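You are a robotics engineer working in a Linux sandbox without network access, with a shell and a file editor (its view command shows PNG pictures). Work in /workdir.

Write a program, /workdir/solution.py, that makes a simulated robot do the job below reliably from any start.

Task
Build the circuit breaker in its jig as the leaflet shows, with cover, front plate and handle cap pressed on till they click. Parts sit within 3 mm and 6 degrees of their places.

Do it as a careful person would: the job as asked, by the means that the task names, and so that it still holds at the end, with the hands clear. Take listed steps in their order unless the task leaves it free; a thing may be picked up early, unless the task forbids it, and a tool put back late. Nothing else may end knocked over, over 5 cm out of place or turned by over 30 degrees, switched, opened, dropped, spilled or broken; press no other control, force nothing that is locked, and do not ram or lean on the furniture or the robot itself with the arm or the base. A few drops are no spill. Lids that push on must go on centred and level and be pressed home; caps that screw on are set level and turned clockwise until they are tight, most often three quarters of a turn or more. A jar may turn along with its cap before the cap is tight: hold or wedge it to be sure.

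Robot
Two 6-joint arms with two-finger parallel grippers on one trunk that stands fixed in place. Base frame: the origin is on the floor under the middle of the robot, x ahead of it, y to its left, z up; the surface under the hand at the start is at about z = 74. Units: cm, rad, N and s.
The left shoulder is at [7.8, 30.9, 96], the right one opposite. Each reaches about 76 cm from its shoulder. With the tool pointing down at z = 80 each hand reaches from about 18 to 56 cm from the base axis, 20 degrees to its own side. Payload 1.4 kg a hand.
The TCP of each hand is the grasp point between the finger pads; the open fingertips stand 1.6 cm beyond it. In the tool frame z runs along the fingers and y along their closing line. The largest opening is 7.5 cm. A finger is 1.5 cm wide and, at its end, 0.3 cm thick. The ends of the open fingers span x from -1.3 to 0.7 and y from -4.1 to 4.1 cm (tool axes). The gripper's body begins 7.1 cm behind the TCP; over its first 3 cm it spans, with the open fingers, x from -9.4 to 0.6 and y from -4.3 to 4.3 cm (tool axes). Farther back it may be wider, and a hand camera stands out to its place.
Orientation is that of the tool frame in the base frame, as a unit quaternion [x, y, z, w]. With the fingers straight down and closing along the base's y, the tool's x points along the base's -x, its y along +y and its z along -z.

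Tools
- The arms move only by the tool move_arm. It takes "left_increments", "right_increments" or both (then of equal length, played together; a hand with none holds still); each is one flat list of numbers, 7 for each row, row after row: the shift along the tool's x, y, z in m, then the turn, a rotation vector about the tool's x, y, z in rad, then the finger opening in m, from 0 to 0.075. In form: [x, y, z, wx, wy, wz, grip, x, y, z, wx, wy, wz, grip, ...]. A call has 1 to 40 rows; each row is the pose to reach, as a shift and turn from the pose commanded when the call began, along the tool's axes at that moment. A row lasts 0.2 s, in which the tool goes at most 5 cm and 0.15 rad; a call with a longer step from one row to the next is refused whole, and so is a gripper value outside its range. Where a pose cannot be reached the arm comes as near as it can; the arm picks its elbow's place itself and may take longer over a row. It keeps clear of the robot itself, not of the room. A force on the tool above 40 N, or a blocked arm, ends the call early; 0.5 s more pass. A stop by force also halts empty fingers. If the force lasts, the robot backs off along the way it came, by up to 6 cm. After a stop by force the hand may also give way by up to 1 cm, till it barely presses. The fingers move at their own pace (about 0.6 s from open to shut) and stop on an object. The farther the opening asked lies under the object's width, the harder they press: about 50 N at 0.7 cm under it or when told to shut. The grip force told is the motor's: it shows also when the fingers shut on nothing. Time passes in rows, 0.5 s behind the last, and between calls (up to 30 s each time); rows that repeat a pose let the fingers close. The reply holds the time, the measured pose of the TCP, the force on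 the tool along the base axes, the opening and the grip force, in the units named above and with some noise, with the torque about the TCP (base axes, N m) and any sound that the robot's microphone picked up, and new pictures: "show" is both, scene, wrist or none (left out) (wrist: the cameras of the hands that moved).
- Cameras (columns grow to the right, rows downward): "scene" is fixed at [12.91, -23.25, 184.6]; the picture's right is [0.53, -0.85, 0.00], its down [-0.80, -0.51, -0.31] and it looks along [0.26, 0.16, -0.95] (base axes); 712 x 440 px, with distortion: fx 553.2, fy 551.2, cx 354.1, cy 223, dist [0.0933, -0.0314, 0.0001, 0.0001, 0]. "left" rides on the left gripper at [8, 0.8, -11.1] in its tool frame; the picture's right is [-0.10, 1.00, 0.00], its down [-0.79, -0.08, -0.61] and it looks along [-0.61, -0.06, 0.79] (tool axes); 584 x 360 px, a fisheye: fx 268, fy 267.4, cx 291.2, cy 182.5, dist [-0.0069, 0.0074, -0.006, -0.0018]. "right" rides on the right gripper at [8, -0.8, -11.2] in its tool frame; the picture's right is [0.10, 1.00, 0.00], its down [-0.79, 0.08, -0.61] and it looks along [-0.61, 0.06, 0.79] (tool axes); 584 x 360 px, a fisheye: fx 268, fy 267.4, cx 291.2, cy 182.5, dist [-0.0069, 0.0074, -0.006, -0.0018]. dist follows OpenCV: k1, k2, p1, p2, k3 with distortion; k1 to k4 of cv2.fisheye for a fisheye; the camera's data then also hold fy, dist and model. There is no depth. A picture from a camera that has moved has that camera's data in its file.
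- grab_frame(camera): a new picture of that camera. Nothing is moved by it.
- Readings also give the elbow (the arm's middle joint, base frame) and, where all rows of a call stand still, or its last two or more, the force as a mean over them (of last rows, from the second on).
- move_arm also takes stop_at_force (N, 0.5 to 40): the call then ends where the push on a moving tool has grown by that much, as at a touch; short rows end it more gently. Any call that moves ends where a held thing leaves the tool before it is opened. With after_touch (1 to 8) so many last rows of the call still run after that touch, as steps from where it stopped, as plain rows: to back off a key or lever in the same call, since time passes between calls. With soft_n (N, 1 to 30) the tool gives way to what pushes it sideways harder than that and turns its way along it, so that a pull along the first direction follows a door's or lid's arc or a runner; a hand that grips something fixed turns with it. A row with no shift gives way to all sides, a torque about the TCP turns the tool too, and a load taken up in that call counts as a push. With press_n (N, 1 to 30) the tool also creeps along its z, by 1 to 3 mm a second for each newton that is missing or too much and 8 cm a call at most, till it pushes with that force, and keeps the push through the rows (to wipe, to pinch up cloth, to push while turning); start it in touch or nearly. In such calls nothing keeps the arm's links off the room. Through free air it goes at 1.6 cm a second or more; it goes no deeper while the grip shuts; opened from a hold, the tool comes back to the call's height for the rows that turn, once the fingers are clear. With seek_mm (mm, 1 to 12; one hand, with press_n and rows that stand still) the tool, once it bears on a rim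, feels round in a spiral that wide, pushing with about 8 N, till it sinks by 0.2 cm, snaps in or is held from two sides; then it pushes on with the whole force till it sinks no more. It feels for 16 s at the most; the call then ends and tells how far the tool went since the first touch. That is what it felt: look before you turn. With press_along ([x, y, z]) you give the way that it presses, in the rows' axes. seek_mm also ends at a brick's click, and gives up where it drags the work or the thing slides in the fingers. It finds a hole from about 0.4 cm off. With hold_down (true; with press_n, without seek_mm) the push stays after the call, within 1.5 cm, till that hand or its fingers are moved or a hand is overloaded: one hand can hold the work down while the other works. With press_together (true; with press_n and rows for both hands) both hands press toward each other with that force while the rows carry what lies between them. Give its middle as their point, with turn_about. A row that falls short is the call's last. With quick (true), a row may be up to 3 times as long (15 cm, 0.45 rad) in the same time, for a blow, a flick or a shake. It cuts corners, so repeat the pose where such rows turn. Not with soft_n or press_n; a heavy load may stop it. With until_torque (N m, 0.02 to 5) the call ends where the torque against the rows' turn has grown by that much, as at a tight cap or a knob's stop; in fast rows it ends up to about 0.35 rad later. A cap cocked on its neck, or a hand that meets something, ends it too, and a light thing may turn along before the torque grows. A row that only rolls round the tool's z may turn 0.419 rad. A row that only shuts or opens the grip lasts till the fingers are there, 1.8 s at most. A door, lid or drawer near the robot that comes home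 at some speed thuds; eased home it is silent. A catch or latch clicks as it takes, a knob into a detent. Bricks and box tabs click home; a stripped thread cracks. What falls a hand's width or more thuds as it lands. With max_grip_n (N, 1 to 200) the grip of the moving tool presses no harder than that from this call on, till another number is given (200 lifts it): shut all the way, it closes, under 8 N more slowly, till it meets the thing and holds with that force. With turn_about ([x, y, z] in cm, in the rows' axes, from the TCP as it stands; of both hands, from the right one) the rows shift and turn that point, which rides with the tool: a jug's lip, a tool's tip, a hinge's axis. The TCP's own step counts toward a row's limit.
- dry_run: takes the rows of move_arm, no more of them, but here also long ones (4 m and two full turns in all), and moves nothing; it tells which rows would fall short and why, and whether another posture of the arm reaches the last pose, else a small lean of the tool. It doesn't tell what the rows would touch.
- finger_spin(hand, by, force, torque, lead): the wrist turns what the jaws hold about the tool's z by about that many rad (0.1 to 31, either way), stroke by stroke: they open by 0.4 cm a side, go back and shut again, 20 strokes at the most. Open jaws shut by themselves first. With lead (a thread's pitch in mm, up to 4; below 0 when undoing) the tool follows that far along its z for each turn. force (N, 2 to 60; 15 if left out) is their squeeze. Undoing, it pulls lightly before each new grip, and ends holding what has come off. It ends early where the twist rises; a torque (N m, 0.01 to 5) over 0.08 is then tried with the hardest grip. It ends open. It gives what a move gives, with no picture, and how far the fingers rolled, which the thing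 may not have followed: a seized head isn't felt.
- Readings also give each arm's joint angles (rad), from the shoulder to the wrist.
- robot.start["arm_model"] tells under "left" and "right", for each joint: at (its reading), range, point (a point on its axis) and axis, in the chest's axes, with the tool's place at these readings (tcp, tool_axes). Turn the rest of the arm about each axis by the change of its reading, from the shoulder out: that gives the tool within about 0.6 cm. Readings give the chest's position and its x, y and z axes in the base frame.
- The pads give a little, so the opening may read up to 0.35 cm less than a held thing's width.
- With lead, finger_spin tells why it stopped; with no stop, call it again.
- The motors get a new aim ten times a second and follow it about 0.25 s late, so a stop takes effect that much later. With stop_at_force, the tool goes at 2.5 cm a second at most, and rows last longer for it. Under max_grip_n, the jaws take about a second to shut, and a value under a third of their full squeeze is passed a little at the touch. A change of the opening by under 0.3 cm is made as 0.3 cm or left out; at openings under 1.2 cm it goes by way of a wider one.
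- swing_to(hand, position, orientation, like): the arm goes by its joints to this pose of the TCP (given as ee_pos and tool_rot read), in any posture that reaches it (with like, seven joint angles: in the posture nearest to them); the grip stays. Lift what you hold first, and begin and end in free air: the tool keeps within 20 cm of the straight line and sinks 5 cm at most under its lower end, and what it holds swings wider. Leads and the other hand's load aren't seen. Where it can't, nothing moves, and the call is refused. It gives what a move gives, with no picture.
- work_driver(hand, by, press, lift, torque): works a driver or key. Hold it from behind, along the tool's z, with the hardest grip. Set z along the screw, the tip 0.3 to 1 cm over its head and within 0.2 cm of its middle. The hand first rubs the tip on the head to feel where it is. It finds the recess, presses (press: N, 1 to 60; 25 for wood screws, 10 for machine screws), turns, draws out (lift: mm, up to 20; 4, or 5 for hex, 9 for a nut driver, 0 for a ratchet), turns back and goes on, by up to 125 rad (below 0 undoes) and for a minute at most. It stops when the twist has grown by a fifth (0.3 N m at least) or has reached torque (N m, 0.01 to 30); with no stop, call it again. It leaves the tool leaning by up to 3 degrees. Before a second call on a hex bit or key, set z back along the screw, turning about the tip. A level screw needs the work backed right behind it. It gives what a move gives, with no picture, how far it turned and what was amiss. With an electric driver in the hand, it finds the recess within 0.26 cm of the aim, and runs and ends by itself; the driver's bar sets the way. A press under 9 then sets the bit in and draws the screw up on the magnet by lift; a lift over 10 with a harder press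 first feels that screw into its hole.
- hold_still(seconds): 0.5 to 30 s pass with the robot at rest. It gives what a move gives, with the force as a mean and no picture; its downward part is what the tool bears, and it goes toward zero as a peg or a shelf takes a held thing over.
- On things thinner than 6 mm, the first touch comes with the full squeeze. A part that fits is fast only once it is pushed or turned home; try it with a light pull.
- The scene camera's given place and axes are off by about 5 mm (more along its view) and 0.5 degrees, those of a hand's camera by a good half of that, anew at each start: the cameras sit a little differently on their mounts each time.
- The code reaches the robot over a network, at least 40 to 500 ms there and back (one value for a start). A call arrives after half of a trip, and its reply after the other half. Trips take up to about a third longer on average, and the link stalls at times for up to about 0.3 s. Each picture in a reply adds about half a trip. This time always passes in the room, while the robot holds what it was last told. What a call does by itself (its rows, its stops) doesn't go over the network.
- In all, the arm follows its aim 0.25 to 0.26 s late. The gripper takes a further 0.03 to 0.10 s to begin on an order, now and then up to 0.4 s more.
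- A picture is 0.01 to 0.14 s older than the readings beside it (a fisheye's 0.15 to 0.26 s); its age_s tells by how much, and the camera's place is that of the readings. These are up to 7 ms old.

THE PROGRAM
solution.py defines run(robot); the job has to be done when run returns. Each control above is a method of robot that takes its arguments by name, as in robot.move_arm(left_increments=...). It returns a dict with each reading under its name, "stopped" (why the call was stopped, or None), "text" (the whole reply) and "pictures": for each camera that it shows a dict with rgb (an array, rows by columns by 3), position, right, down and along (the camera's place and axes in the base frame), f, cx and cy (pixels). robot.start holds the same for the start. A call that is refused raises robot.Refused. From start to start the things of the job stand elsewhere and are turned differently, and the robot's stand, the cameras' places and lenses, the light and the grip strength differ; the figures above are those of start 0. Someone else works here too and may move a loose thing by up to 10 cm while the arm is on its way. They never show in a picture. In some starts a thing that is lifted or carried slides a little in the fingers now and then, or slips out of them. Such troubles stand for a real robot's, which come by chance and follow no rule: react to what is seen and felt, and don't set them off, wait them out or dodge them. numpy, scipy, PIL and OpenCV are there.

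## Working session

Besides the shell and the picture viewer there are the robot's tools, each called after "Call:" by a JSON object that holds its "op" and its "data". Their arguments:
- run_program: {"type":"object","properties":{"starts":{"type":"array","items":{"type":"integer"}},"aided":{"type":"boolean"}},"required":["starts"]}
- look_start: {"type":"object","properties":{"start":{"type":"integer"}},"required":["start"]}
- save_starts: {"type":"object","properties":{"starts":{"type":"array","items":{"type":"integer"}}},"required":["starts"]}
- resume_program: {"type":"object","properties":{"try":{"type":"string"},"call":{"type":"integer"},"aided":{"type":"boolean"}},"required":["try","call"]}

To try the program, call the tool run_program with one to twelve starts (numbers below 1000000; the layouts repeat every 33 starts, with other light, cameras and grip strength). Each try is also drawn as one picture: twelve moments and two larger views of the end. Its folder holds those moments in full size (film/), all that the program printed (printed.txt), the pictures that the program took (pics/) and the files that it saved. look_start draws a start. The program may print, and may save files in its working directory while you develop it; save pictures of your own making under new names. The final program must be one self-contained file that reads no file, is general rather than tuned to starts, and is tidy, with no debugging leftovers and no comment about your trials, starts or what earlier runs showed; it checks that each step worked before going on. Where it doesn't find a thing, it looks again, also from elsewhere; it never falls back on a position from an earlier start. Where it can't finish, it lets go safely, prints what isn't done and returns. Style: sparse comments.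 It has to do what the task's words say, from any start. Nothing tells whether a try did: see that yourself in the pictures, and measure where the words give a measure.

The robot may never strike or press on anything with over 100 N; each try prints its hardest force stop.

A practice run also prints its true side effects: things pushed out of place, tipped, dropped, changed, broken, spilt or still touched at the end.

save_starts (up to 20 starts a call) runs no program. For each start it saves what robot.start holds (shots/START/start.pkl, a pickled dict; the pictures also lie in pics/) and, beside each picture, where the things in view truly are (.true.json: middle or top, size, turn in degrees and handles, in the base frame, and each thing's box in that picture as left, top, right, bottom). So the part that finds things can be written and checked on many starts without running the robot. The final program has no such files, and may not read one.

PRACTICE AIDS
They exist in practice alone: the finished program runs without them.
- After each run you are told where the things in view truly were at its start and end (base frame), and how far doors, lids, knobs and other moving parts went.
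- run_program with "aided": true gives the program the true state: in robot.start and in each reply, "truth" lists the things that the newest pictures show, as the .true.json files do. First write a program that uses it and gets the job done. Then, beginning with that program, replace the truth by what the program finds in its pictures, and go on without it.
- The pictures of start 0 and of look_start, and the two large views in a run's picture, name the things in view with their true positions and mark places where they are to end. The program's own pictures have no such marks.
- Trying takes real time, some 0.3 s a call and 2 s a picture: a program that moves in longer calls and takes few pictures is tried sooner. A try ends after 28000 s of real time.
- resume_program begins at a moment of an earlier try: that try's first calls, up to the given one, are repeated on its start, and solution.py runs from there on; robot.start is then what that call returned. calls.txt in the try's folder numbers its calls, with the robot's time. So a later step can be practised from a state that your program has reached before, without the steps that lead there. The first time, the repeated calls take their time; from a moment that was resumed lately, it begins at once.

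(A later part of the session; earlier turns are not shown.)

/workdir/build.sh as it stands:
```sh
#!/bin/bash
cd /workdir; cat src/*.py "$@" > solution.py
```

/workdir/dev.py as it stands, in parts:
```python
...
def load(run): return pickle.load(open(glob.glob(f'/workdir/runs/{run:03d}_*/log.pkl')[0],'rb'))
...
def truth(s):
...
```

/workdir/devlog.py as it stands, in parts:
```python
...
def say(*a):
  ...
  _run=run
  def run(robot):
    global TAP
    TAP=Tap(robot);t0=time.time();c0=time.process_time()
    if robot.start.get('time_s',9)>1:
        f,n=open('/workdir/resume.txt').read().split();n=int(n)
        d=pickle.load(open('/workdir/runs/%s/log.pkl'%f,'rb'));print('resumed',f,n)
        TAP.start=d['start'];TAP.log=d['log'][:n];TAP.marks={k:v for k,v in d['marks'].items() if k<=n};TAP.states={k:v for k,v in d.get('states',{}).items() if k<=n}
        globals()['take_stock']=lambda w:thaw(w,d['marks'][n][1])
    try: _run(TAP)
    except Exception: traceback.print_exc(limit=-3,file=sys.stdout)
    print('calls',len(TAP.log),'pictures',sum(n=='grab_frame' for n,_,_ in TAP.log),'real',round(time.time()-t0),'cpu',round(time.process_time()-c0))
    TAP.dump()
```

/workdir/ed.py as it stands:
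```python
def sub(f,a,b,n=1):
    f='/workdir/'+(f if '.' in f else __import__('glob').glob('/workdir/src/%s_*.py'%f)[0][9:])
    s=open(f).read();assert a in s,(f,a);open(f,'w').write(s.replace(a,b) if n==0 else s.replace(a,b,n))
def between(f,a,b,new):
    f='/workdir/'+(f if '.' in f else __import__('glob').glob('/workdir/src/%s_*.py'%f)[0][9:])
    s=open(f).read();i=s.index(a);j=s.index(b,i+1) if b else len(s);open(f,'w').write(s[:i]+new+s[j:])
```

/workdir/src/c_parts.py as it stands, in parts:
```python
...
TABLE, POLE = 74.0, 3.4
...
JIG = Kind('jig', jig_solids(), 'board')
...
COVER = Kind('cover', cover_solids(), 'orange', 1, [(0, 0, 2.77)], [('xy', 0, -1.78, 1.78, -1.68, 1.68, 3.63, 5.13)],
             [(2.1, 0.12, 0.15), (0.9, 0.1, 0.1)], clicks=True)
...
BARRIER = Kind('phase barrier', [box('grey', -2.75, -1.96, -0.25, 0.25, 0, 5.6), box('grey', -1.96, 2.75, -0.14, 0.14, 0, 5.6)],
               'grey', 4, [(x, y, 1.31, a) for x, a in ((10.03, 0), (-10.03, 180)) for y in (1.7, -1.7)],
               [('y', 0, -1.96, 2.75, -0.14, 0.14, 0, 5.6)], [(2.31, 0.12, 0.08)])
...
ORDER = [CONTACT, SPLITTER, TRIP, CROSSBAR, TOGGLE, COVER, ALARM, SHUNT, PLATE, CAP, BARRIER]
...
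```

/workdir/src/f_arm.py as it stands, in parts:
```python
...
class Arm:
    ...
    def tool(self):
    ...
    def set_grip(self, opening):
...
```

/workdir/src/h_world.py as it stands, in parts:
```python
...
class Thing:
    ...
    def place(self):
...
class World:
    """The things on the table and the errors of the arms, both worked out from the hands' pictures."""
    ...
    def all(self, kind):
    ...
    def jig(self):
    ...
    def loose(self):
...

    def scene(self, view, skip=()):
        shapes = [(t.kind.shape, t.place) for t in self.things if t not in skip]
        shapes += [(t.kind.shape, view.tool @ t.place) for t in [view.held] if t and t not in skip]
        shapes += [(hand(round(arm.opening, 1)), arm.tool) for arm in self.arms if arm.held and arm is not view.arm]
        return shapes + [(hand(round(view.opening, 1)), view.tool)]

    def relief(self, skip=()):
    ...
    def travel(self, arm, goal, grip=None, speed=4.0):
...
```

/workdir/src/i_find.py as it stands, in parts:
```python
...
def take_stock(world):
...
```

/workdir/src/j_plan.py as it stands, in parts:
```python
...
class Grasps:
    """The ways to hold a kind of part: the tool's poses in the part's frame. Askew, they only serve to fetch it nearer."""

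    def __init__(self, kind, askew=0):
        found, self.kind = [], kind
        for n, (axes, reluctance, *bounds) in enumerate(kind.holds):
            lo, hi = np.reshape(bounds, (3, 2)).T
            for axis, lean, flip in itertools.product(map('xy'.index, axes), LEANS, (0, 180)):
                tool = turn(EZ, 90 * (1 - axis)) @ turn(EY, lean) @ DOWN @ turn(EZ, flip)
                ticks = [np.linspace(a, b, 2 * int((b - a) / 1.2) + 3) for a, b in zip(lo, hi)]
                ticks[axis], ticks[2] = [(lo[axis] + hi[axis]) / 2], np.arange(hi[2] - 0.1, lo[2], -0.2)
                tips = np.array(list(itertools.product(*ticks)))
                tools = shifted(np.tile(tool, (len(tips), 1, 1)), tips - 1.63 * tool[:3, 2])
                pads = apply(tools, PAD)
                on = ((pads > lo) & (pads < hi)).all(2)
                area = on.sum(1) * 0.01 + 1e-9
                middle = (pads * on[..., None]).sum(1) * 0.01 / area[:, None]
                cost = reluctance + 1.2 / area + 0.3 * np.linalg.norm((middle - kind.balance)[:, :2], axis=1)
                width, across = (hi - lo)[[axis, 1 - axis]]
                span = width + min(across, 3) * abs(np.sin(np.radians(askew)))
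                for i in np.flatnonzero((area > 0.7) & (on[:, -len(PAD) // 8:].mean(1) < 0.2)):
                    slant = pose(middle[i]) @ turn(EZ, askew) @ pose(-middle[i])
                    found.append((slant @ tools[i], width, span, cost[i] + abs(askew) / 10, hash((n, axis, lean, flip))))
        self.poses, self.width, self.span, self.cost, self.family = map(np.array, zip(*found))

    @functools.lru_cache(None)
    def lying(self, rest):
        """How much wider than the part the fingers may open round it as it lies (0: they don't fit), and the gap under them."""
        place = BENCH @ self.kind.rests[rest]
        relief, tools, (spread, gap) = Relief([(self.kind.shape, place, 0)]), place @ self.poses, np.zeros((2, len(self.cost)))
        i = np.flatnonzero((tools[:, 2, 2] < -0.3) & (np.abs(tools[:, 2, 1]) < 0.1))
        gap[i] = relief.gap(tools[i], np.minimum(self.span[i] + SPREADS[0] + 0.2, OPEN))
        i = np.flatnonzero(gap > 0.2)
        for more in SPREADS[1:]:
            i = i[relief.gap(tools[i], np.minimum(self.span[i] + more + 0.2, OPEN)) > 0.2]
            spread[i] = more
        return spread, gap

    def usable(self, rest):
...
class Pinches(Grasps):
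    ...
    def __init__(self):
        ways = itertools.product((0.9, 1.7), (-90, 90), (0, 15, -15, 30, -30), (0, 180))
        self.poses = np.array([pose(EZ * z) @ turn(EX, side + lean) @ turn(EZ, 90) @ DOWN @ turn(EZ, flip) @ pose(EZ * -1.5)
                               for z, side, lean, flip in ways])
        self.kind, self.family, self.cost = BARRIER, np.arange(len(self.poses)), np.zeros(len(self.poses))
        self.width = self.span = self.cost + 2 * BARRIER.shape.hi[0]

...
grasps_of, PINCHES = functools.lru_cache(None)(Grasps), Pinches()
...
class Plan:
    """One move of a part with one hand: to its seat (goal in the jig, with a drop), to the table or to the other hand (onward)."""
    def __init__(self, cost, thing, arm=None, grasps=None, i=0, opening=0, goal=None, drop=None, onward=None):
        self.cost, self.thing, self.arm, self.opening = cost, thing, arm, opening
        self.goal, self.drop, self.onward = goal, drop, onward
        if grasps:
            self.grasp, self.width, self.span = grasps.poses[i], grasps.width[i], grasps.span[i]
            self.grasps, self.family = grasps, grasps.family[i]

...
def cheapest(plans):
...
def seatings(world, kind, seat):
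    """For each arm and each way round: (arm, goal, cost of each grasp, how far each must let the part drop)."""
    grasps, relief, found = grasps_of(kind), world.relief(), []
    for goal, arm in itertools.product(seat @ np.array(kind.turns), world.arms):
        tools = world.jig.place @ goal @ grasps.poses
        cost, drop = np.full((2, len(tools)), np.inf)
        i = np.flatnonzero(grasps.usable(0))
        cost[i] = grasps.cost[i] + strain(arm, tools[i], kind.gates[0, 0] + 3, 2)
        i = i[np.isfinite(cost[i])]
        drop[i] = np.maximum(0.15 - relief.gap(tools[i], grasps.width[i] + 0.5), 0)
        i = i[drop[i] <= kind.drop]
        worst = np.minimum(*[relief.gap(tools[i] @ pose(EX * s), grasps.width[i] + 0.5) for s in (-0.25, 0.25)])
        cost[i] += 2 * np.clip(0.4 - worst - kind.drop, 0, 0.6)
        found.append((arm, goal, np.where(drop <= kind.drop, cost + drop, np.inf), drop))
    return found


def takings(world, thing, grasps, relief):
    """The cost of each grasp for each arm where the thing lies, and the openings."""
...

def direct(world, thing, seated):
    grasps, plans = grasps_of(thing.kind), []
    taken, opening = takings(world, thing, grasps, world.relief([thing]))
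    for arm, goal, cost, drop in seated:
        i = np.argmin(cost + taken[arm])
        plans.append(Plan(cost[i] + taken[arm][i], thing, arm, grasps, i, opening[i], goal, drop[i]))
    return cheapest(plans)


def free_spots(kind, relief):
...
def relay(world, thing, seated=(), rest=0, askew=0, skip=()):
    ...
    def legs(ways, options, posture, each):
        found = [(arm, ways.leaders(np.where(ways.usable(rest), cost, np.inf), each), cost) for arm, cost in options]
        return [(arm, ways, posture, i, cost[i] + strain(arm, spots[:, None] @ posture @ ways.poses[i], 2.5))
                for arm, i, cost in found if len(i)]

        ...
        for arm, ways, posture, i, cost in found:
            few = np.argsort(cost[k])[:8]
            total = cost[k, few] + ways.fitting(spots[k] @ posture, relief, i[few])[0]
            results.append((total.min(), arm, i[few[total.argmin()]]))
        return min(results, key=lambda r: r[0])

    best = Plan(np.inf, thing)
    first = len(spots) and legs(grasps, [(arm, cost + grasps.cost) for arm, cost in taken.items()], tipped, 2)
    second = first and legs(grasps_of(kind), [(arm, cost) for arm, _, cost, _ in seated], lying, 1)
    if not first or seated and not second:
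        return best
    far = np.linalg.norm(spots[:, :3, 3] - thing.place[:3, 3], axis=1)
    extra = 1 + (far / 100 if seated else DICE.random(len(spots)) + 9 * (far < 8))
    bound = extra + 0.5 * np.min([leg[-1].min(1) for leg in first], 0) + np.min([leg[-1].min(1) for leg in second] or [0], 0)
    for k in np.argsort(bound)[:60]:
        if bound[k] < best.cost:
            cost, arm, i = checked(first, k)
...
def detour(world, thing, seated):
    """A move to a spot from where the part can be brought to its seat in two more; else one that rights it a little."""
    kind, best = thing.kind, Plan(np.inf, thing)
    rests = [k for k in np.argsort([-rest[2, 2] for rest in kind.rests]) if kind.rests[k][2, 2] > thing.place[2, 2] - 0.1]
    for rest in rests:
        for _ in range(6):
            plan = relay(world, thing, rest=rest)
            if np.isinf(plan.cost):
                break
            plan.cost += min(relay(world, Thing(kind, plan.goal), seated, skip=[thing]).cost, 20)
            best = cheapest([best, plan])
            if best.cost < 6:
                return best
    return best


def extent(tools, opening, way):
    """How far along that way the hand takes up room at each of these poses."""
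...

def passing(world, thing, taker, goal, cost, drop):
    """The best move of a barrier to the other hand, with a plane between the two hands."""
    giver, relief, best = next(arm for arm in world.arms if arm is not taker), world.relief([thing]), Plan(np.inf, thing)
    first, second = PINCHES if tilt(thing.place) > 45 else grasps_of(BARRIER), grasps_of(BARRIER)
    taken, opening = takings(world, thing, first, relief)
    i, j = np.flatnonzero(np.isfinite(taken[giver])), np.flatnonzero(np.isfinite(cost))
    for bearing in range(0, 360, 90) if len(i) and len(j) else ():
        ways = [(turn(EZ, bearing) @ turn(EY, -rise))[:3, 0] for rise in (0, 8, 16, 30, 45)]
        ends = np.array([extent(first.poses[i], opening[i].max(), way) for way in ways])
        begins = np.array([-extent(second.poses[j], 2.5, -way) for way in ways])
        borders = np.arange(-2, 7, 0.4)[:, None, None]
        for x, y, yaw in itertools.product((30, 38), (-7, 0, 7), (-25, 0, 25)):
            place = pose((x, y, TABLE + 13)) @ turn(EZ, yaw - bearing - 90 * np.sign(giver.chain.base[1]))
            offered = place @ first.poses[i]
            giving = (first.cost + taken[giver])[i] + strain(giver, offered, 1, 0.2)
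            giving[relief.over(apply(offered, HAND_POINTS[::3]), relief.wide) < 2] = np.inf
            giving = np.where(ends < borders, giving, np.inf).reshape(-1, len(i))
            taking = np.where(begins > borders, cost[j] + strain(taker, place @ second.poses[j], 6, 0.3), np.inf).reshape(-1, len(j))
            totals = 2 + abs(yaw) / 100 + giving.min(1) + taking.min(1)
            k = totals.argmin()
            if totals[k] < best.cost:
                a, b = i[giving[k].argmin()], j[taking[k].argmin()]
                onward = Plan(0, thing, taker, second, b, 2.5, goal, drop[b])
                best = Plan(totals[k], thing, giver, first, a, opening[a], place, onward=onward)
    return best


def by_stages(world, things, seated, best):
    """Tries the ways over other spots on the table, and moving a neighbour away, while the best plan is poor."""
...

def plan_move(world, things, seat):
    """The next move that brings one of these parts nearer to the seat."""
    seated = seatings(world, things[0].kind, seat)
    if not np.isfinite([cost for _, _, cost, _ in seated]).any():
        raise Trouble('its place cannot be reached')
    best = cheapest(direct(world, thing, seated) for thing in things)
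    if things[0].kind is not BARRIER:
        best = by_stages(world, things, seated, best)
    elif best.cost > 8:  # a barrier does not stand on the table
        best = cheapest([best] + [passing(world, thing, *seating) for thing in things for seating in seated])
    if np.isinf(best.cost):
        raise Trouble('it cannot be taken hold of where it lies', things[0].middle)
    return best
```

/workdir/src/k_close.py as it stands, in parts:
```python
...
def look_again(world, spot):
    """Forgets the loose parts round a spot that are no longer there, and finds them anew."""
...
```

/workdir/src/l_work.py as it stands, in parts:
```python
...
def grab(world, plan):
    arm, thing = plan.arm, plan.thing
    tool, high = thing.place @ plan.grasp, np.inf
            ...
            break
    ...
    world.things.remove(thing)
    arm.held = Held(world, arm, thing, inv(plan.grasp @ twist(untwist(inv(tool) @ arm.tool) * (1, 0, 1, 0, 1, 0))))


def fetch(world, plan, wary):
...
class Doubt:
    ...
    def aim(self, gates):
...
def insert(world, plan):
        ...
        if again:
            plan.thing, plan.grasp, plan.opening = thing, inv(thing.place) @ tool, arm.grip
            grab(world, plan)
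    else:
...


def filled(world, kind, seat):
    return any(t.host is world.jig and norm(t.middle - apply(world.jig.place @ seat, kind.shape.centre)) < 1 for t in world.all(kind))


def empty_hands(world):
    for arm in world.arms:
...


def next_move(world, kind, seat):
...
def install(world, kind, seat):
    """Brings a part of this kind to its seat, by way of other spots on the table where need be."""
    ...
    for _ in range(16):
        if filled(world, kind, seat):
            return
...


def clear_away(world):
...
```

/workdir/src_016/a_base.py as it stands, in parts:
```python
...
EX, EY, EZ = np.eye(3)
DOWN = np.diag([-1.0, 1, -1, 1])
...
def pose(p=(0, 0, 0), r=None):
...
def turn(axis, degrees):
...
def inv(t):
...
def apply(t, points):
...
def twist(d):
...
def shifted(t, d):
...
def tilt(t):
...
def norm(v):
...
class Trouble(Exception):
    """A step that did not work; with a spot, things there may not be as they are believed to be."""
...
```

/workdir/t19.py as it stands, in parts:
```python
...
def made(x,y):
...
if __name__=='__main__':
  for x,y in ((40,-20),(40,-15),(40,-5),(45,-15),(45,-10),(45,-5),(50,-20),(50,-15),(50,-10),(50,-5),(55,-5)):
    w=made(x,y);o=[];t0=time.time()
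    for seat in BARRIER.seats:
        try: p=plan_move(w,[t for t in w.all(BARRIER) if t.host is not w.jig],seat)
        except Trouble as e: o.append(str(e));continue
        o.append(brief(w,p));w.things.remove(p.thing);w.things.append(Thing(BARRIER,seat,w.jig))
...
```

```bash
cd /workdir && python - <<'E'
from ed import *
sub('j','''    """The ways to hold a kind of part: the tool's poses in the part's frame. Askew, they only serve to fetch it nearer."""
''','''    """The ways to hold a kind of part: the tool's poses in the part's frame, before and after the fingers shut.

    Askew they reach farther: the fingers turn the part into line, or tilt a barrier in its slot.
    """
''')
between('j',"                    slant = pose(middle[i])","    @functools.lru_cache(None)\n    def lying",'''                    pivot, about = (EZ, EX) if kind is BARRIER else (middle[i], EZ)
                    slanted = pose(pivot) @ turn(about, askew) @ pose(-pivot) @ tools[i]
                    found.append((slanted, tools[i], width, span, cost[i] + abs(askew) / 10, hash((n, axis, lean, flip))))
        self.poses, self.shut, self.width, self.span, self.cost, self.family = map(np.array, zip(*found))

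''')
sub('j',"(np.abs(tools[:, 2, 1]) < 0.1))","(np.abs(tools[:, 2, 1]) < 0.2))")
sub('j',"        self.kind, self.family, self.cost = BARRIER,","        self.kind, self.shut, self.family, self.cost = BARRIER, self.poses,")
sub('j',"            self.grasp, self.width, self.span = grasps.poses[i], grasps.width[i], grasps.span[i]","            self.grasp, self.shut, self.width, self.span = grasps.poses[i], grasps.shut[i], grasps.width[i], grasps.span[i]")
sub('j','''def direct(world, thing, seated):
    grasps, plans = grasps_of(thing.kind), []
''','''def direct(world, thing, seated, askew=0):
    grasps, plans = grasps_of(thing.kind, askew), []
''')
sub('j',"plans.append(Plan(cost[i] + taken[arm][i], thing","plans.append(Plan(cost[i] + taken[arm][i] + abs(askew) / 5, thing")
sub('j',"spots[:, None] @ posture @ ways.poses[i], 2.5))","spots[:, None] @ posture @ ways.shut[i], 2.5))")
sub('j',"def passing(world, thing, taker, goal, cost, drop):","def passing(world, thing, askew, taker, goal, cost, drop):")
sub('j',"PINCHES if tilt(thing.place) > 45 else grasps_of(BARRIER), grasps_of(BARRIER)","PINCHES if tilt(thing.place) > 45 else grasps_of(BARRIER, askew), grasps_of(BARRIER, 0)")
sub('j',"extent(first.poses[i], opening","extent(first.shut[i], opening")
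sub('j',"offered = place @ first.poses[i]","offered = place @ first.shut[i]")
sub('j',"grasps, relief, found = grasps_of(kind), world","grasps, relief, found = grasps_of(kind, 0), world")
sub('j',"legs(grasps_of(kind), [","legs(grasps_of(kind, 0), [")
between('j',"def plan_move",None,'''def by_hands(world, things, seated, best, seat):
    """A barrier does not stand on the table: it changes hands in the air, or comes over from the slot beside its seat."""
    for askew in (0, 7, -7):
        if best.cost > 6:
            best = cheapest([best] + [direct(world, thing, seated, askew) for thing in things])
        if best.cost > 8 + abs(askew) / 3:
            best = cheapest([best] + [passing(world, thing, askew, *seating) for thing in things for seating in seated])
    beside = world.occupant(BARRIER, shifted(seat, EY * POLE))
    return direct(world, beside, seated) if beside and np.isinf(best.cost) else best


def plan_move(world, things, seat):
    """The next move that brings one of these parts nearer to the seat."""
    seated = seatings(world, things[0].kind, seat)
    if not np.isfinite([cost for _, _, cost, _ in seated]).any():
        raise Trouble('its place cannot be reached')
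    best = cheapest(direct(world, thing, seated) for thing in things)
    best = by_hands(world, things, seated, best, seat) if things[0].kind is BARRIER else by_stages(world, things, seated, best)
    if np.isinf(best.cost):
        raise Trouble('it cannot be taken hold of where it lies', things[0].middle)
    return best
''')
sub('h',"""    def scene(self, view""","""    def occupant(self, kind, seat):
        middle = apply(self.jig.place @ seat, kind.shape.centre)
        return next((t for t in self.all(kind) if t.host is self.jig and norm(t.middle - middle) < 1), None)

    def scene(self, view""")
between('l',"def filled","def empty_hands","")
sub('l',"        if filled(world, kind, seat):","        if world.occupant(kind, seat):")
sub('l',"inv(plan.grasp @ twist(","inv(plan.shut @ twist(")
sub('l',"            plan.thing, plan.grasp, plan.opening = thing, inv(thing.place) @ tool, arm.grip\n","            plan.thing, plan.opening = thing, arm.grip\n            plan.grasp = plan.shut = inv(thing.place) @ tool\n")
between('l',"def run(robot)",None,'''def open_steps(world):
    return [(kind, seat) for kind in ORDER for seat in kind.seats if not world.all(JIG) or not world.occupant(kind, seat)]


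def run(robot):
    world = World(robot)
    try:
        take_stock(world)
        while open_steps(world):
            install(world, *open_steps(world)[0])
    except Trouble as trouble:
        print('Stopped: %s. Not fitted: %s.' % (trouble, ', '.join(kind.name for kind, _ in open_steps(world))))
    clear_away(world)
    if world.doubts:
        print('Not sure: %s.' % '; '.join(world.doubts))
    elif not open_steps(world):
        print('The circuit breaker is built.')
''')
sub('t19.py',"""    for seat in BARRIER.seats:
        try""","""    for _ in range(6):
        if not open_steps(w): break
        seat=open_steps(w)[0][1]
        try""")
sub('t19.py',"o.append(str(e));continue","o.append(str(e));break")
sub('t19.py',"((40,-20),(40,-15),(40,-5),(45,-15),(45,-10),(45,-5),(50,-20),(50,-15),(50,-10),(50,-5),(55,-5))","((40,-20),(39,-21),(41,-21),(50,-21),(51,-20),(55,-5),(56,-5),(56.5,-6),(54,-4))")
E
OMP_NUM_THREADS=1 python t19.py; ./py <<'E'
P=[]
for s in range(40):
    b=[t for t in truth(s) if 'barrier' in t['name']]
for s in (13,32,3,5,6,11):
    print(s,[t['centre'] for t in truth(s) if 'barrier' in t['name']])
for f in sorted(glob.glob('stock/*.pkl')):
    d=pickle.load(open(f,'rb'));print(f,[p[:2,3].round(1) for k,p in d['things'] if k in('jig','rack')])
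E
```

```text
40 -20 r20c(-0.2,3.5)=1.2 | r20c(-0.8,3.5)=1.8 | l-20f(-0.8,4.1)=1.9 | r0c(0.4,3.5)=0.5 | l-20f(-0.8,4.1)=1.9 12s
39 -21 r20c(-0.2,3.5)=1.1 | r20c(-0.2,3.5)=1.3 | l-20f(-2.0,4.1)=3.0 | r0c(0.4,3.5)=0.5 | l-20f(-2.0,4.1)=3.0 9s
41 -21 r20c(-0.2,3.5)=1.2 | r20c(-0.8,3.5)=1.8 | l-30f(-1.4,4.7)=2.7 | r0c(0.4,3.5)=0.5 | l-30f(-1.4,4.7)=2.7 9s
50 -21 r35c(-0.8,3.3)=3.0 | r40c(-0.8,3.7)=4.1 | l-35f(1.6,1.9)=4.3 | l-50f(1.0,4.7)=10.3 7s
51 -20 r40c(-0.2,3.7)=3.7 | r45c(-0.8,4.9)=5.8 | l-35f(1.6,1.9)=4.3 | l-45f(1.6,2.7)=7.9 4s
55 -5 l-40f(1.6,2.1)>45c(-1.4,4.9)@38,7,90=10.1 | l-45c(2.2,2.7)>45c(-1.4,4.9)@30,0,90=10.1 | l-20c(-0.2,3.5)=1.7 | r-10c(-0.2,3.5)=0.7 | it cannot be taken hold of where it lies 15s
56 -5 l-40f(1.6,2.1)>45c(-1.4,4.7)@38,7,90=11.2 | l-40f(1.6,2.3)>45c(-1.4,4.9)@38,7,90=10.5 | l-20c(-0.2,3.5)=2.7 | r-10c(-0.2,3.5)=0.7 | it cannot be taken hold of where it lies 14s
56.5 -6 l-40f(1.6,2.1)>45c(-1.4,4.7)@38,7,90=11.1 | l-40f(1.6,2.3)>45c(-1.4,4.9)@38,7,90=10.5 | l-20c(-0.2,3.5)=4.7 | r-10c(-0.2,3.5)=0.7 | it cannot be taken hold of where it lies 13s
54 -4 l-40f(1.6,2.1)>45c(-1.4,4.9)@38,7,90=9.9 | l-50c(2.2,2.3)>40c(-1.4,4.1)@30,0,90=9.9 | l-20c(-0.2,3.5)=1.3 | r-10c(-0.2,3.5)=0.7 | it cannot be taken hold of where it lies 17s
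13 [[51.1, 29.0, 77.3], [53.7, 29.0, 77.3], [56.3, 29.0, 77.3]]
32 [[51.1, 29.0, 77.3], [53.7, 29.0, 77.3], [56.3, 29.0, 77.3]]
3 [[36.1, 14.0, 77.3], [38.7, 14.0, 77.3], [41.3, 14.0, 77.3]]
5 [[36.1, 14.0, 77.3], [38.7, 14.0, 77.3], [41.3, 14.0, 77.3]]
6 [[46.1, 14.0, 77.3], [48.7, 14.0, 77.3], [51.3, 14.0, 77.3]]
11 [[46.1, 14.0, 77.3], [48.7, 14.0, 77.3], [51.3, 14.0, 77.3]]
stock/13.pkl [array([54.6, -6. ]), array([55.1, 28. ])]
stock/15.pkl [array([ 38.9, -14.6]), array([38.7, 19.3])]
stock/2.pkl [array([49.7, -9.5]), array([49.1, 24.5])]
stock/20.pkl [array([44.8, -6.3]), array([45.8, 28. ])]
stock/23.pkl [array([39.8, -9.1]), array([38.5, 25.2])]
stock/26.pkl [array([38.7, -9.5]), array([38. , 24.7])]
stock/31.pkl [array([39.3, -8.9]), array([38.5, 25.3])]
stock/32.pkl [array([55.5, -3.2]), array([54.1, 30.7])]
stock/5.pkl [array([ 39. , -20.8]), array([39.6, 13.3])]
stock/7.pkl [array([ 45.2, -10.8]), array([45.5, 23.4])]
stock/9.pkl [array([45.3, -5. ]), array([45.4, 29. ])]
```

```bash
cd /workdir && ./py <<'E'
from t19 import *
w=made(55,-5);B=w.all(BARRIER);L=w.arms[0];print(L.chain.base,L.chain.links,L.chain.shoulder,L.chain.wrist)
for t in B[:3]: w.things.remove(t)
t=B[3];print(t.middle)
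s=seatings(w,BARRIER,BARRIER.seats[2])
for ask in (0,7,-7,12,-12):
    g=grasps_of(BARRIER,ask);tk,op=takings(w,t,g,w.relief([t]));u=g.usable(0)
    q=L.aim(t.place@g.poses[u]);q2=L.aim(shifted(t.place@g.poses[u],EZ*2.5))
    print(ask,u.sum(),np.isfinite(tk[L]).sum(),'max q3 %.2f %.2f'%(q[:,2].max(),q2[:,2].max()),direct(w,t,s,ask).cost, set(np.round(tilt(t.place@g.shut[np.isfinite(tk[L])]@DOWN))))
E
```

```text
[ 6.   30.01 96.  ] [26.4  25.23  7.4 ] 1.9994499243541954 [ -4.41   0.   -16.63]
[58.9 29.  77.3]
0 2846 0 max q3 0.18 0.00 inf set()
7 364 0 max q3 0.00 0.00 inf set()
-7 430 14 max q3 0.71 0.68 inf {np.float64(0.0), np.float64(10.0), np.float64(20.0)}Traceback (most recent call last):
  File "/workdir/q_6920.py", line 10, in <module>
    print(ask,u.sum(),np.isfinite(tk[L]).sum(),'max q3 %.2f %.2f'%(q[:,2].max(),q2[:,2].max()),direct(w,t,s,ask).cost, set(np.round(tilt(t.place@g.shut[np.isfinite(tk[L])]@DOWN))))
                                                                   ~~~~~~~~~~^^
    return umr_maximum(a, axis, None, out, keepdims, initial, where)
ValueError: zero-size array to reduction operation maximum which has no identity
```

```bash
cd /workdir && python - <<'E'
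from ed import *
sub('j',"""                    pivot, about = (EZ, EX) if kind is BARRIER else (middle[i], EZ)
                    slanted = pose(pivot) @ turn(about, askew) @ pose(-pivot) @ tools[i]
""","""                    slanted = pose(middle[i]) @ turn(EX if kind is BARRIER else EZ, askew) @ pose(-middle[i]) @ tools[i]
""")
sub('t19.py',"((40,-20),(39,-21),(41,-21),(50,-21),(51,-20),(55,-5),(56,-5),(56.5,-6),(54,-4))","((55,-5),(56,-5),(56.5,-6),(54,-4))")
E
OMP_NUM_THREADS=1 python t19.py
```

```text
55 -5 l-40f(1.6,2.1)>45c(-1.4,4.9)@38,7,90=10.1 | l-45c(2.2,2.7)>45c(-1.4,4.9)@30,0,90=10.1 | l-20c(-0.2,3.5)=1.7 | l-30c(-0.8,3.7)=3.8 21s
56 -5 l-40f(1.6,2.1)>45c(-1.4,4.7)@38,7,90=11.2 | l-40f(1.6,2.1)>45c(-1.4,4.9)@38,7,90=10.6 | l-20c(-0.2,3.5)=2.7 | l-30c(-0.8,3.7)=4.6 29s
56.5 -6 l-40f(1.6,2.1)>45c(-1.4,4.7)@38,7,90=11.1 | l-40f(1.6,2.1)>45c(-1.4,4.9)@38,7,90=10.6 | l-20c(-0.2,3.5)=4.7 | l-30c(-0.8,3.7)=5.7 25s
54 -4 l-40f(1.6,2.1)>45c(-1.4,4.9)@38,7,90=9.9 | l-50c(2.2,2.3)>40c(-1.4,4.1)@30,0,90=9.9 | l-20c(-0.2,3.5)=1.3 | l-20c(0.4,3.5)=3.0 20s
```

```bash
cd /workdir && cat > only.py <<'E'

def open_steps(world):
    return [(BARRIER, seat) for seat in BARRIER.seats if not world.all(JIG) or not world.occupant(BARRIER, seat)]
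_stock=take_stock
def take_stock(world):
    _stock(world)
    if 42.5<world.jig.middle[0]<47.5:
        plan=next_move(world,BARRIER,BARRIER.seats[2]);fetch(world,plan,False);arm=plan.arm
        spot=[s for s in free_spots(COVER,world.relief())+free_spots(BARRIER,world.relief()) if s[1]>0][0]
        world.travel(arm,shifted(arm.tool,spot+EZ*12-arm.tool[:3,3]));arm.held=None;arm.set_grip(3)
        say('DROPPED at',spot);look_again(world,spot)
        things=world.loose();say([(t.kind.name,t.middle,tilt(t.place)) for t in things if t.kind is BARRIER])
        global next_move_0
        next_move_0=next_move
        globals()['next_move']=lambda w,k,s: plan_move(w,[t for t in w.loose() if t.kind is BARRIER],s) if any(t.kind is BARRIER for t in w.loose()) else next_move_0(w,k,s)
E
./build.sh only.py devlog.py; python -c "import solution"
```

```text
(no output)
```

Call:
{"op": "run_program", "data": {"starts": [13,2,5,9]}}

```text
start 13: the program ran to its end; ended at 316 s after 118 calls; force stops 0; side effects: mccb barrier0 on the floor; picture: runs/017_start13/film.png
truly, at the start (base frame, cm): fixed contact middle [41.9, 28.5, 75.7], turned -78.0 degrees; splitter pack middle [56.9, 18.7, 76.0], turned -30.0 degrees; trip unit middle [68.2, 7.6, 76.2], turned -166.0 degrees; fixed contact middle [38.4, 5.5, 75.7], turned -25.0 degrees; splitter pack middle [42.1, -2.8, 76.0], turned -107.0 degrees; trip unit middle [68.4, -19.0, 76.2], turned 102.0 degrees; fixed contact middle [60.4, 10.0, 75.7], turned -131.0 degrees; splitter pack middle [78.7, 18.0, 76.0], turned -42.0 degrees; trip unit middle [38.5, -22.4, 76.2], turned 4.0 degrees; contact crossbar middle [44.0, 19.4, 75.3], turned 5.0 degrees; toggle mechanism middle [42.0, 37.2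, 77.8], turned 28.0 degrees; alarm switch middle [40.0, -11.2, 75.1], turned 126.0 degrees; shunt release middle [47.1, -48.0, 75.1], turned 76.0 degrees; phase barrier middle [51.1, 29.0, 77.3], turned 0.0 degrees; phase barrier middle [53.7, 29.0, 77.3], turned 0.0 degrees; phase barrier middle [56.3, 29.0, 77.3], turned 0.0 degrees
truly, at the end (base frame, cm): fixed contact middle [41.9, 28.5, 75.7], turned -78.0 degrees; splitter pack middle [56.9, 18.7, 76.0], turned -30.0 degrees; trip unit middle [68.2, 7.6, 76.2], turned -166.0 degrees; fixed contact middle [38.4, 5.5, 75.7], turned -25.0 degrees; splitter pack middle [42.1, -2.8, 76.0], turned -107.0 degrees; trip unit middle [68.4, -19.0, 76.2], turned 102.0 degrees; fixed contact middle [60.4, 10.0, 75.7], turned -131.0 degrees; splitter pack middle [78.7, 18.0, 76.0], turned -42.0 degrees; trip unit middle [38.5, -22.4, 76.2], turned 4.0 degrees; contact crossbar middle [44.0, 19.4, 75.3], turned 5.0 degrees; toggle mechanism middle [42.0, 37.2, 77.8], turned 28.0 degrees; alarm switch middle [40.0, -11.2, 75.1], turned 126.0 degrees; shunt release middle [47.1, -48.0, 75.1], turned 76.0 degrees; phase barrier middle [27.8, 22.3, 0.2], turned 72.0 degrees; phase barrier middle [53.7, 29.0, 77.3], turned 0.0 degrees; phase barrier middle [56.3, 29.0, 77.3], turned 0.0 degrees
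49 TROUBLE the phase barrier is not where it was
59 TROUBLE the phase barrier is not where it was
69 TROUBLE the phase barrier is not where it was
79 TROUBLE the phase barrier is not where it was
89 TROUBLE the phase barrier is not where it was
99 TROUBLE the phase barrier is not where it was
109 TROUBLE the phase barrier is not where it was
Stopped: the phase barrier is not where it was. Not fitted: phase barrier, phase barrier, phase barrier, phase barrier.
calls 118 pictures 33 real 382 cpu 60

start 2: the program ran to its end; ended at 390 s after 144 calls; force stops 1, the hardest at 41 N; side effects: mccb barrier1 on the floor; picture: runs/017_start2/film.png
truly, at the start (base frame, cm): fixed contact middle [37.1, 32.1, 75.7], turned -166.0 degrees; splitter pack middle [58.7, 8.8, 76.0], turned 22.0 degrees; trip unit middle [67.8, 7.9, 76.2], turned -31.0 degrees; fixed contact middle [52.0, 3.0, 75.7], turned -28.0 degrees; splitter pack middle [40.5, 14.6, 76.0], turned -52.0 degrees; trip unit middle [62.9, -21.1, 76.2], turned 67.0 degrees; fixed contact middle [60.3, 34.2, 75.7], turned -162.0 degrees; splitter pack middle [34.5, 18.3, 76.0], turned -133.0 degrees; trip unit middle [60.0, -36.4, 76.2], turned 176.0 degrees; contact crossbar middle [38.9, 2.6, 75.3], turned -115.0 degrees; toggle mechanism middle [60.4, 17.6, 77.8], turned -171.0 degrees; alarm switch middle [66.0, -13.4, 75.1], turned 92.0 degrees; shunt release middle [52.7, -27.6, 75.1], turned 91.0 degrees; phase barrier middle [46.1, 24.0, 77.3], turned 0.0 degrees; phase barrier middle [48.7, 24.0, 77.3], turned 0.0 degrees; phase barrier middle [51.3, 24.0, 77.3], turned 0.0 degrees
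truly, at the end (base frame, cm): fixed contact middle [37.1, 32.1, 75.7], turned -166.0 degrees; splitter pack middle [58.7, 8.8, 76.0], turned 22.0 degrees; trip unit middle [67.8, 7.9, 76.2], turned -31.0 degrees; fixed contact middle [52.0, 3.0, 75.7], turned -28.0 degrees; splitter pack middle [40.5, 14.6, 76.0], turned -52.0 degrees; trip unit middle [62.9, -21.1, 76.2], turned 67.0 degrees; fixed contact middle [60.3, 34.2, 75.7], turned -162.0 degrees; splitter pack middle [34.5, 18.3, 76.0], turned -133.0 degrees; trip unit middle [60.0, -36.4, 76.2], turned 176.0 degrees; contact crossbar middle [38.9, 2.6, 75.3], turned -115.0 degrees; toggle mechanism middle [60.4, 17.6, 77.8], turned -171.0 degrees; alarm switch middle [66.0, -13.4, 75.1], turned 92.0 degrees; shunt release middle [52.7, -27.6, 75.1], turned 91.0 degrees; phase barrier middle [60.1, -8.4, 78.0], turned -90.0 degrees; phase barrier middle [30.3, -23.0, 2.8], turned -179.0 degrees; phase barrier middle [51.3, 24.0, 77.3], turned 0.0 degrees
75 TROUBLE the phase barrier is not where it was
85 TROUBLE the phase barrier is not where it was
95 TROUBLE the phase barrier is not where it was
105 TROUBLE the phase barrier is not where it was
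115 TROUBLE the phase barrier is not where it was
125 TROUBLE the phase barrier is not where it was
135 TROUBLE the phase barrier is not where it was
Stopped: the phase barrier is not where it was. Not fitted: phase barrier, phase barrier, phase barrier.
calls 144 pictures 39 real 460 cpu 72

start 5: the program ran to its end; ended at 574 s after 244 calls; force stops 0; side effects: none; picture: runs/017_start5/film.png
truly, at the start (base frame, cm): fixed contact middle [55.6, 3.2, 75.7], turned 94.0 degrees; splitter pack middle [25.0, 1.9, 76.0], turned 19.0 degrees; trip unit middle [58.6, -49.0, 76.2], turned -96.0 degrees; fixed contact middle [57.5, 13.9, 75.7], turned -93.0 degrees; splitter pack middle [46.6, 7.1, 76.0], turned -41.0 degrees; trip unit middle [26.3, -22.9, 76.2], turned -112.0 degrees; fixed contact middle [54.4, -9.2, 75.7], turned 9.0 degrees; splitter pack middle [51.6, 23.9, 76.0], turned 168.0 degrees; trip unit middle [55.2, -22.5, 76.2], turned 63.0 degrees; contact crossbar middle [32.7, -4.1, 75.3], turned 81.0 degrees; toggle mechanism middle [27.8, 20.3, 77.8], turned 0.0 degrees; alarm switch middle [52.2, -32.8, 75.1], turned 55.0 degrees; shunt release middle [51.3, -43.7, 75.1], turned 25.0 degrees; phase barrier middle [36.1, 14.0, 77.3], turned 0.0 degrees; phase barrier middle [38.7, 14.0, 77.3], turned 0.0 degrees; phase barrier middle [41.3, 14.0, 77.3], turned 0.0 degrees
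truly, at the end (base frame, cm): fixed contact middle [55.6, 3.2, 75.7], turned 94.0 degrees; splitter pack middle [25.0, 1.9, 76.0], turned 19.0 degrees; trip unit middle [58.6, -49.0, 76.2], turned -96.0 degrees; fixed contact middle [57.5, 13.9, 75.7], turned -93.0 degrees; splitter pack middle [46.6, 7.1, 76.0], turned -41.0 degrees; trip unit middle [26.0, -23.3, 76.2], turned -102.0 degrees; fixed contact middle [54.4, -9.2, 75.7], turned 9.0 degrees; splitter pack middle [51.6, 23.9, 76.0], turned 168.0 degrees; trip unit middle [55.2, -22.5, 76.2], turned 64.0 degrees; contact crossbar middle [32.7, -4.1, 75.3], turned 81.0 degrees; toggle mechanism middle [27.8, 20.3, 77.8], turned 0.0 degrees; alarm switch middle [52.2, -32.8, 75.1], turned 55.0 degrees; shunt release middle [51.3, -43.7, 75.1], turned 25.0 degrees; phase barrier middle [50.0, -18.4, 78.0], turned -90.0 degrees; phase barrier middle [50.0, -21.7, 78.0], turned -89.0 degrees; phase barrier middle [27.5, -20.0, 76.2], turned 84.0 degrees
102 TROUBLE the phase barrier is not where it was
160    DOES NOT SIT
175    DOES NOT SIT
210    DOES NOT SIT
225    DOES NOT SIT
243 TROUBLE the fingers missed the phase barrier
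The circuit breaker is built.
calls 244 pictures 68 real 572 cpu 54

start 9: the program ran to its end; ended at 299 s after 85 calls; force stops 0; side effects: none; picture: runs/017_start9/film.png
truly, at the start (base frame, cm): fixed contact middle [60.0, 4.3, 75.7], turned -130.0 degrees; splitter pack middle [43.2, 19.6, 76.0], turned -28.0 degrees; trip unit middle [44.6, -36.3, 76.2], turned -19.0 degrees; fixed contact middle [38.5, 12.0, 75.7], turned 17.0 degrees; splitter pack middle [31.1, -7.5, 76.0], turned -151.0 degrees; trip unit middle [53.4, -33.5, 76.2], turned -119.0 degrees; fixed contact middle [59.4, 34.5, 75.7], turned 61.0 degrees; splitter pack middle [37.0, 38.2, 76.0], turned -136.0 degrees; trip unit middle [53.7, -19.3, 76.2], turned 87.0 degrees; contact crossbar middle [28.9, 7.5, 75.3], turned 92.0 degrees; toggle mechanism middle [51.4, 9.2, 77.8], turned -13.0 degrees; alarm switch middle [52.8, -27.0, 75.1], turned 35.0 degrees; shunt release middle [64.7, -35.2, 75.1], turned 145.0 degrees; phase barrier middle [41.1, 29.0, 77.3], turned 0.0 degrees; phase barrier middle [43.7, 29.0, 77.3], turned 0.0 degrees; phase barrier middle [46.3, 29.0, 77.3], turned 0.0 degrees
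truly, at the end (base frame, cm): fixed contact middle [60.0, 4.3, 75.7], turned -130.0 degrees; splitter pack middle [43.2, 19.6, 76.0], turned -28.0 degrees; trip unit middle [44.6, -36.3, 76.2], turned -19.0 degrees; fixed contact middle [38.5, 12.0, 75.7], turned 17.0 degrees; splitter pack middle [31.1, -7.5, 76.0], turned -151.0 degrees; trip unit middle [53.4, -33.5, 76.2], turned -119.0 degrees; fixed contact middle [59.4, 34.5, 75.7], turned 61.0 degrees; splitter pack middle [37.0, 38.2, 76.0], turned -136.0 degrees; trip unit middle [53.7, -19.3, 76.2], turned 87.0 degrees; contact crossbar middle [28.9, 7.5, 75.3], turned 92.0 degrees; toggle mechanism middle [51.4, 9.2, 77.8], turned -13.0 degrees; alarm switch middle [52.8, -27.0, 75.1], turned 35.0 degrees; shunt release middle [64.7, -35.2, 75.1], turned 145.0 degrees; phase barrier middle [51.5, 49.4, 74.2], turned -1.0 degrees; phase barrier middle [43.7, 29.0, 77.3], turned 0.0 degrees; phase barrier middle [46.3, 29.0, 77.3], turned 0.0 degrees
48 TROUBLE it cannot be taken hold of where it lies
54 TROUBLE it cannot be taken hold of where it lies
60 TROUBLE it cannot be taken hold of where it lies
66 TROUBLE it cannot be taken hold of where it lies
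72 TROUBLE it cannot be taken hold of where it lies
78 TROUBLE it cannot be taken hold of where it lies
84 TROUBLE it cannot be taken hold of where it lies
Stopped: it cannot be taken hold of where it lies. Not fitted: phase barrier, phase barrier, phase barrier, phase barrier.
calls 85 pictures 39 real 378 cpu 143
```

```bash
cd /workdir && head -24 runs/017_start13/say.txt | cut -c1-170; echo; head -60 runs/017_start2/say.txt | cut -c1-170; tail -12 runs/017_start2/say.txt | cut -c1-170; echo; head -18 runs/017_start9/say.txt | cut -c1-170
```

```text
34 MARK phase barrier 0
34 phase barrier [10.03  1.7   1.31] phas [51. 28.] Ly40/40>[38.  7.]=8.5 then phas [51. 28.] Ry45/45=0.0
36    rehearsed [ 0.07 -0.06  0.16]
37    sight 0.71+0.73 [ 0.06 -0.34  0.2 ] 0.4
38    at [0.09 0.07 0.14] [-0.1   0.15 -0.18] [-0.6 -1.3  1.3]
39    grip 0.16 of 0.28
40    held 0.78 [ 0.    0.   -0.08] [ 0.06  0.   -0.01] bias 0.10
44    still 0.84 of 0.84
46    rehearsed [0.1  0.03 0.06]
47    sight 0.30+0.42 [ 0.01 -0.37  0.19] -0.2
49 TROUBLE the phase barrier is not where it was
49 MARK phase barrier 1
49 phase barrier [10.03  1.7   1.31] phas [51. 28.] Ly40/40>[38.  7.]=8.5 then phas [38.  7.] Ry45/45=0.0
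54    still 0.85 of 0.85
56    rehearsed [0.06 0.04 0.07]
57    sight 0.28+0.41 [-0.01 -0.49  0.24] -0.4
59 TROUBLE the phase barrier is not where it was
59 MARK phase barrier 2
59 phase barrier [10.03  1.7   1.31] phas [51. 28.] Ly40/40>[38.  7.]=8.5 then phas [38.  7.] Ry45/45=0.0
64    still 0.85 of 0.85
66    rehearsed [-0.11 -0.04 -0.19]
67    sight 0.31+0.54 [-0.01 -0.12  0.1 ] -0.4
69 TROUBLE the phase barrier is not where it was
69 MARK phase barrier 3

34 MARK phase barrier 0
34 phase barrier [10.03  1.7   1.31] phas [45. 25.] Ry50/50=8.0
37    rehearsed [ 0.21 -0.07  0.36]
38    sight 0.51+0.58 [ 0.15  0.51 -0.09] 0.3
39    at [0.13 0.04 0.1 ] [ 0.19 -0.17  0.02] [ 0.8 -0.8  1.7]
40    grip 0.37 of 0.28
41    held 0.43 [-0.12  0.02  0.06] [-0.02  0.01  0.1 ] bias 0.32
42    HEARD None stopped in row 7 (right hand): the force on the tool passed its limit at 41 N (the readings are from after the stop); the commanded pose is now the measu
44    rehearsed [-0.46 -0.66  1.02]
45    rehearsed [-0.11 -0.3   0.08]
46    still -0.06 of 0.24
46    hand 0.54 [-0.09  0.   -0.  ] [-0.02 -0.47  0.01] moved 0.10
46    jig 0.69 544 [ 0.07 -0.26 -0.05] [-0.    0.06 -0.26]
47    peck [ 0.36 -0.03  1.91] [-0.09 -0.81 -1.21] 1.41 [0.5 0.3 0.7] False
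48    peck [ 0.42 -0.03 -0.02] [-0.08 -1.08 -1.22] -0.90 [-1.7  0.   3.1] False
48    aim [-0. -0.] through 0.83 drop 0.00
49    still 0.35 of 0.35
49    hand 0.46 [-0.05 -0.03 -0.04] [ 0.31 -0.08  0.17] moved 0.07
49    jig 0.55 554 [-0.02 -0.27 -0.05] [-0.18  0.02 -0.63]
50    peck [ 0.02 -0.11  1.58] [-0.36 -0.33 -1.07] 1.41 [0.3 0.4 0.9] False
51    peck [ 0.2  -0.06 -0.07] [-0.15 -0.8  -0.98] -0.90 [-2.1  0.3  4.2] False
51    aim [ 0.36 -0.  ] through 0.95 drop 0.00
51    end [ 0.58 -0.33 -0.12]
55    jig 0.71 538 [ 0.03 -0.    0.01] [ 0.05  0.05 -0.14]
55    sits 0.94 [ 0.27  0.04 -0.06] [0.5  2.01 0.6 ] by size 0.04
57    jig 0.75 613 [ 0.1  -0.24 -0.12] [-0.07  0.13 -0.15]
57    sits 0.47 [ 0.27  0.02 -0.  ] [ 0.66  0.18 -0.81] by size 0.15
57 MARK phase barrier 0
57 phase barrier [10.03 -1.7   1.31] phas [48. 25.] Ly45/45>[38.  7.]=8.2 then phas [48. 25.] Ry40/40=0.0
60    rehearsed [0.7  0.11 0.03]
61    rehearsed [ 0.12  0.06 -0.02]
62    sight 0.67+0.68 [ 0.38 -0.21  0.25] -0.5
63    at [ 0.08 -0.02 -0.02] [ 0.39  0.25 -0.2 ] [-0.6  0.5  1.6]
64    grip 0.17 of 0.28
65    held 0.91 [ 0.1   0.02 -0.02] [ 0.04 -0.    0.12] bias 0.09
69    still 0.89 of 0.89
71    rehearsed [ 0.2   0.48 -0.17]
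72    rehearsed [ 0.11  0.16 -0.22]
73    sight 0.44+0.28 [-0.17 -0.08  0.13] 1.0
75 TROUBLE the phase barrier is not where it was
75 MARK phase barrier 1
75 phase barrier [10.03 -1.7   1.31] phas [48. 24.] Ly45/45>[38.  7.]=8.2 then phas [38.  7.] Ry40/40=0.0
80    still 0.87 of 0.87
82    rehearsed [-0.08  0.16  0.17]
83    sight 0.41+0.35 [-0.14 -0.09  0.13] 0.7
85 TROUBLE the phase barrier is not where it was
85 MARK phase barrier 2
85 phase barrier [10.03 -1.7   1.31] phas [48. 24.] Ly45/45>[38.  7.]=8.2 then phas [38.  7.] Ry40/40=0.0
90    still 0.87 of 0.87
92    rehearsed [-0.06 -0.06 -0.02]
93    sight 0.43+0.33 [-0.15 -0.14  0.12] 1.2
95 TROUBLE the phase barrier is not where it was
95 MARK phase barrier 3
95 phase barrier [10.03 -1.7   1.31] phas [48. 24.] Ly45/45>[38.  7.]=8.2 then phas [38.  7.] Ry40/40=0.0
100    still 0.88 of 0.88
102    rehearsed [ 0.04  0.03 -0.  ]
103    sight 0.41+0.32 [-0.12 -0.22  0.22] 0.0
105 TROUBLE the phase barrier is not where it was
105 MARK phase barrier 4
105 phase barrier [10.03 -1.7   1.31] phas [48. 24.] Ly45/45>[38.  7.]=8.2 then phas [38.  7.] Ry40/40=0.0
125 TROUBLE the phase barrier is not where it was
125 MARK phase barrier 6
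125 phase barrier [10.03 -1.7   1.31] phas [48. 24.] Ly45/45>[38.  7.]=8.2 then phas [38.  7.] Ry40/40=0.0
130    still 0.88 of 0.88
132    rehearsed [0.06 0.02 0.01]
133    sight 0.45+0.26 [-0.15 -0.2   0.16] 0.2
135 TROUBLE the phase barrier is not where it was
138    rehearsed [-0.03  0.06 -0.26]
139    still 0.92 of 0.92
140    down [-0.14  0.29 -0.09] [-0.8  1.2  2.7]
142    HEARD thud, thud None
143    HEARD thud None

36    rehearsed [ 0.19 -0.11  0.07]
37    sight 0.60+0.82 [0.18 0.04 0.12] -0.1
38    at [ 0.04 -0.06  0.05] [-0.06 -0.22 -0.1 ] [0.1 0.1 0.9]
39    grip 0.18 of 0.28
40    held 0.53 [-0.03 -0.01 -0.02] [ 0.03  0.02 -0.02] bias 0.09
42 DROPPED at [49. 45. 74.]
48    still there? splitter pack [37.32 38.43 75.97] 1.65
48    still there? fixed contact [59.95 34.66 75.66] 1.40
48    looked again; missing []
48 [('phase barrier', array([52.1 , 49.53, 74.2 ]), np.float64(90.0))]
48 MARK phase barrier 0
48 TROUBLE it cannot be taken hold of where it lies
48 MARK phase barrier 1
54    still there? fixed contact [59.98 34.67 75.66] 1.29
54    still there? phase barrier [52.1  49.53 74.2 ] 2.26
54    looked again; missing []
54 TROUBLE it cannot be taken hold of where it lies
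54 MARK phase barrier 2
```

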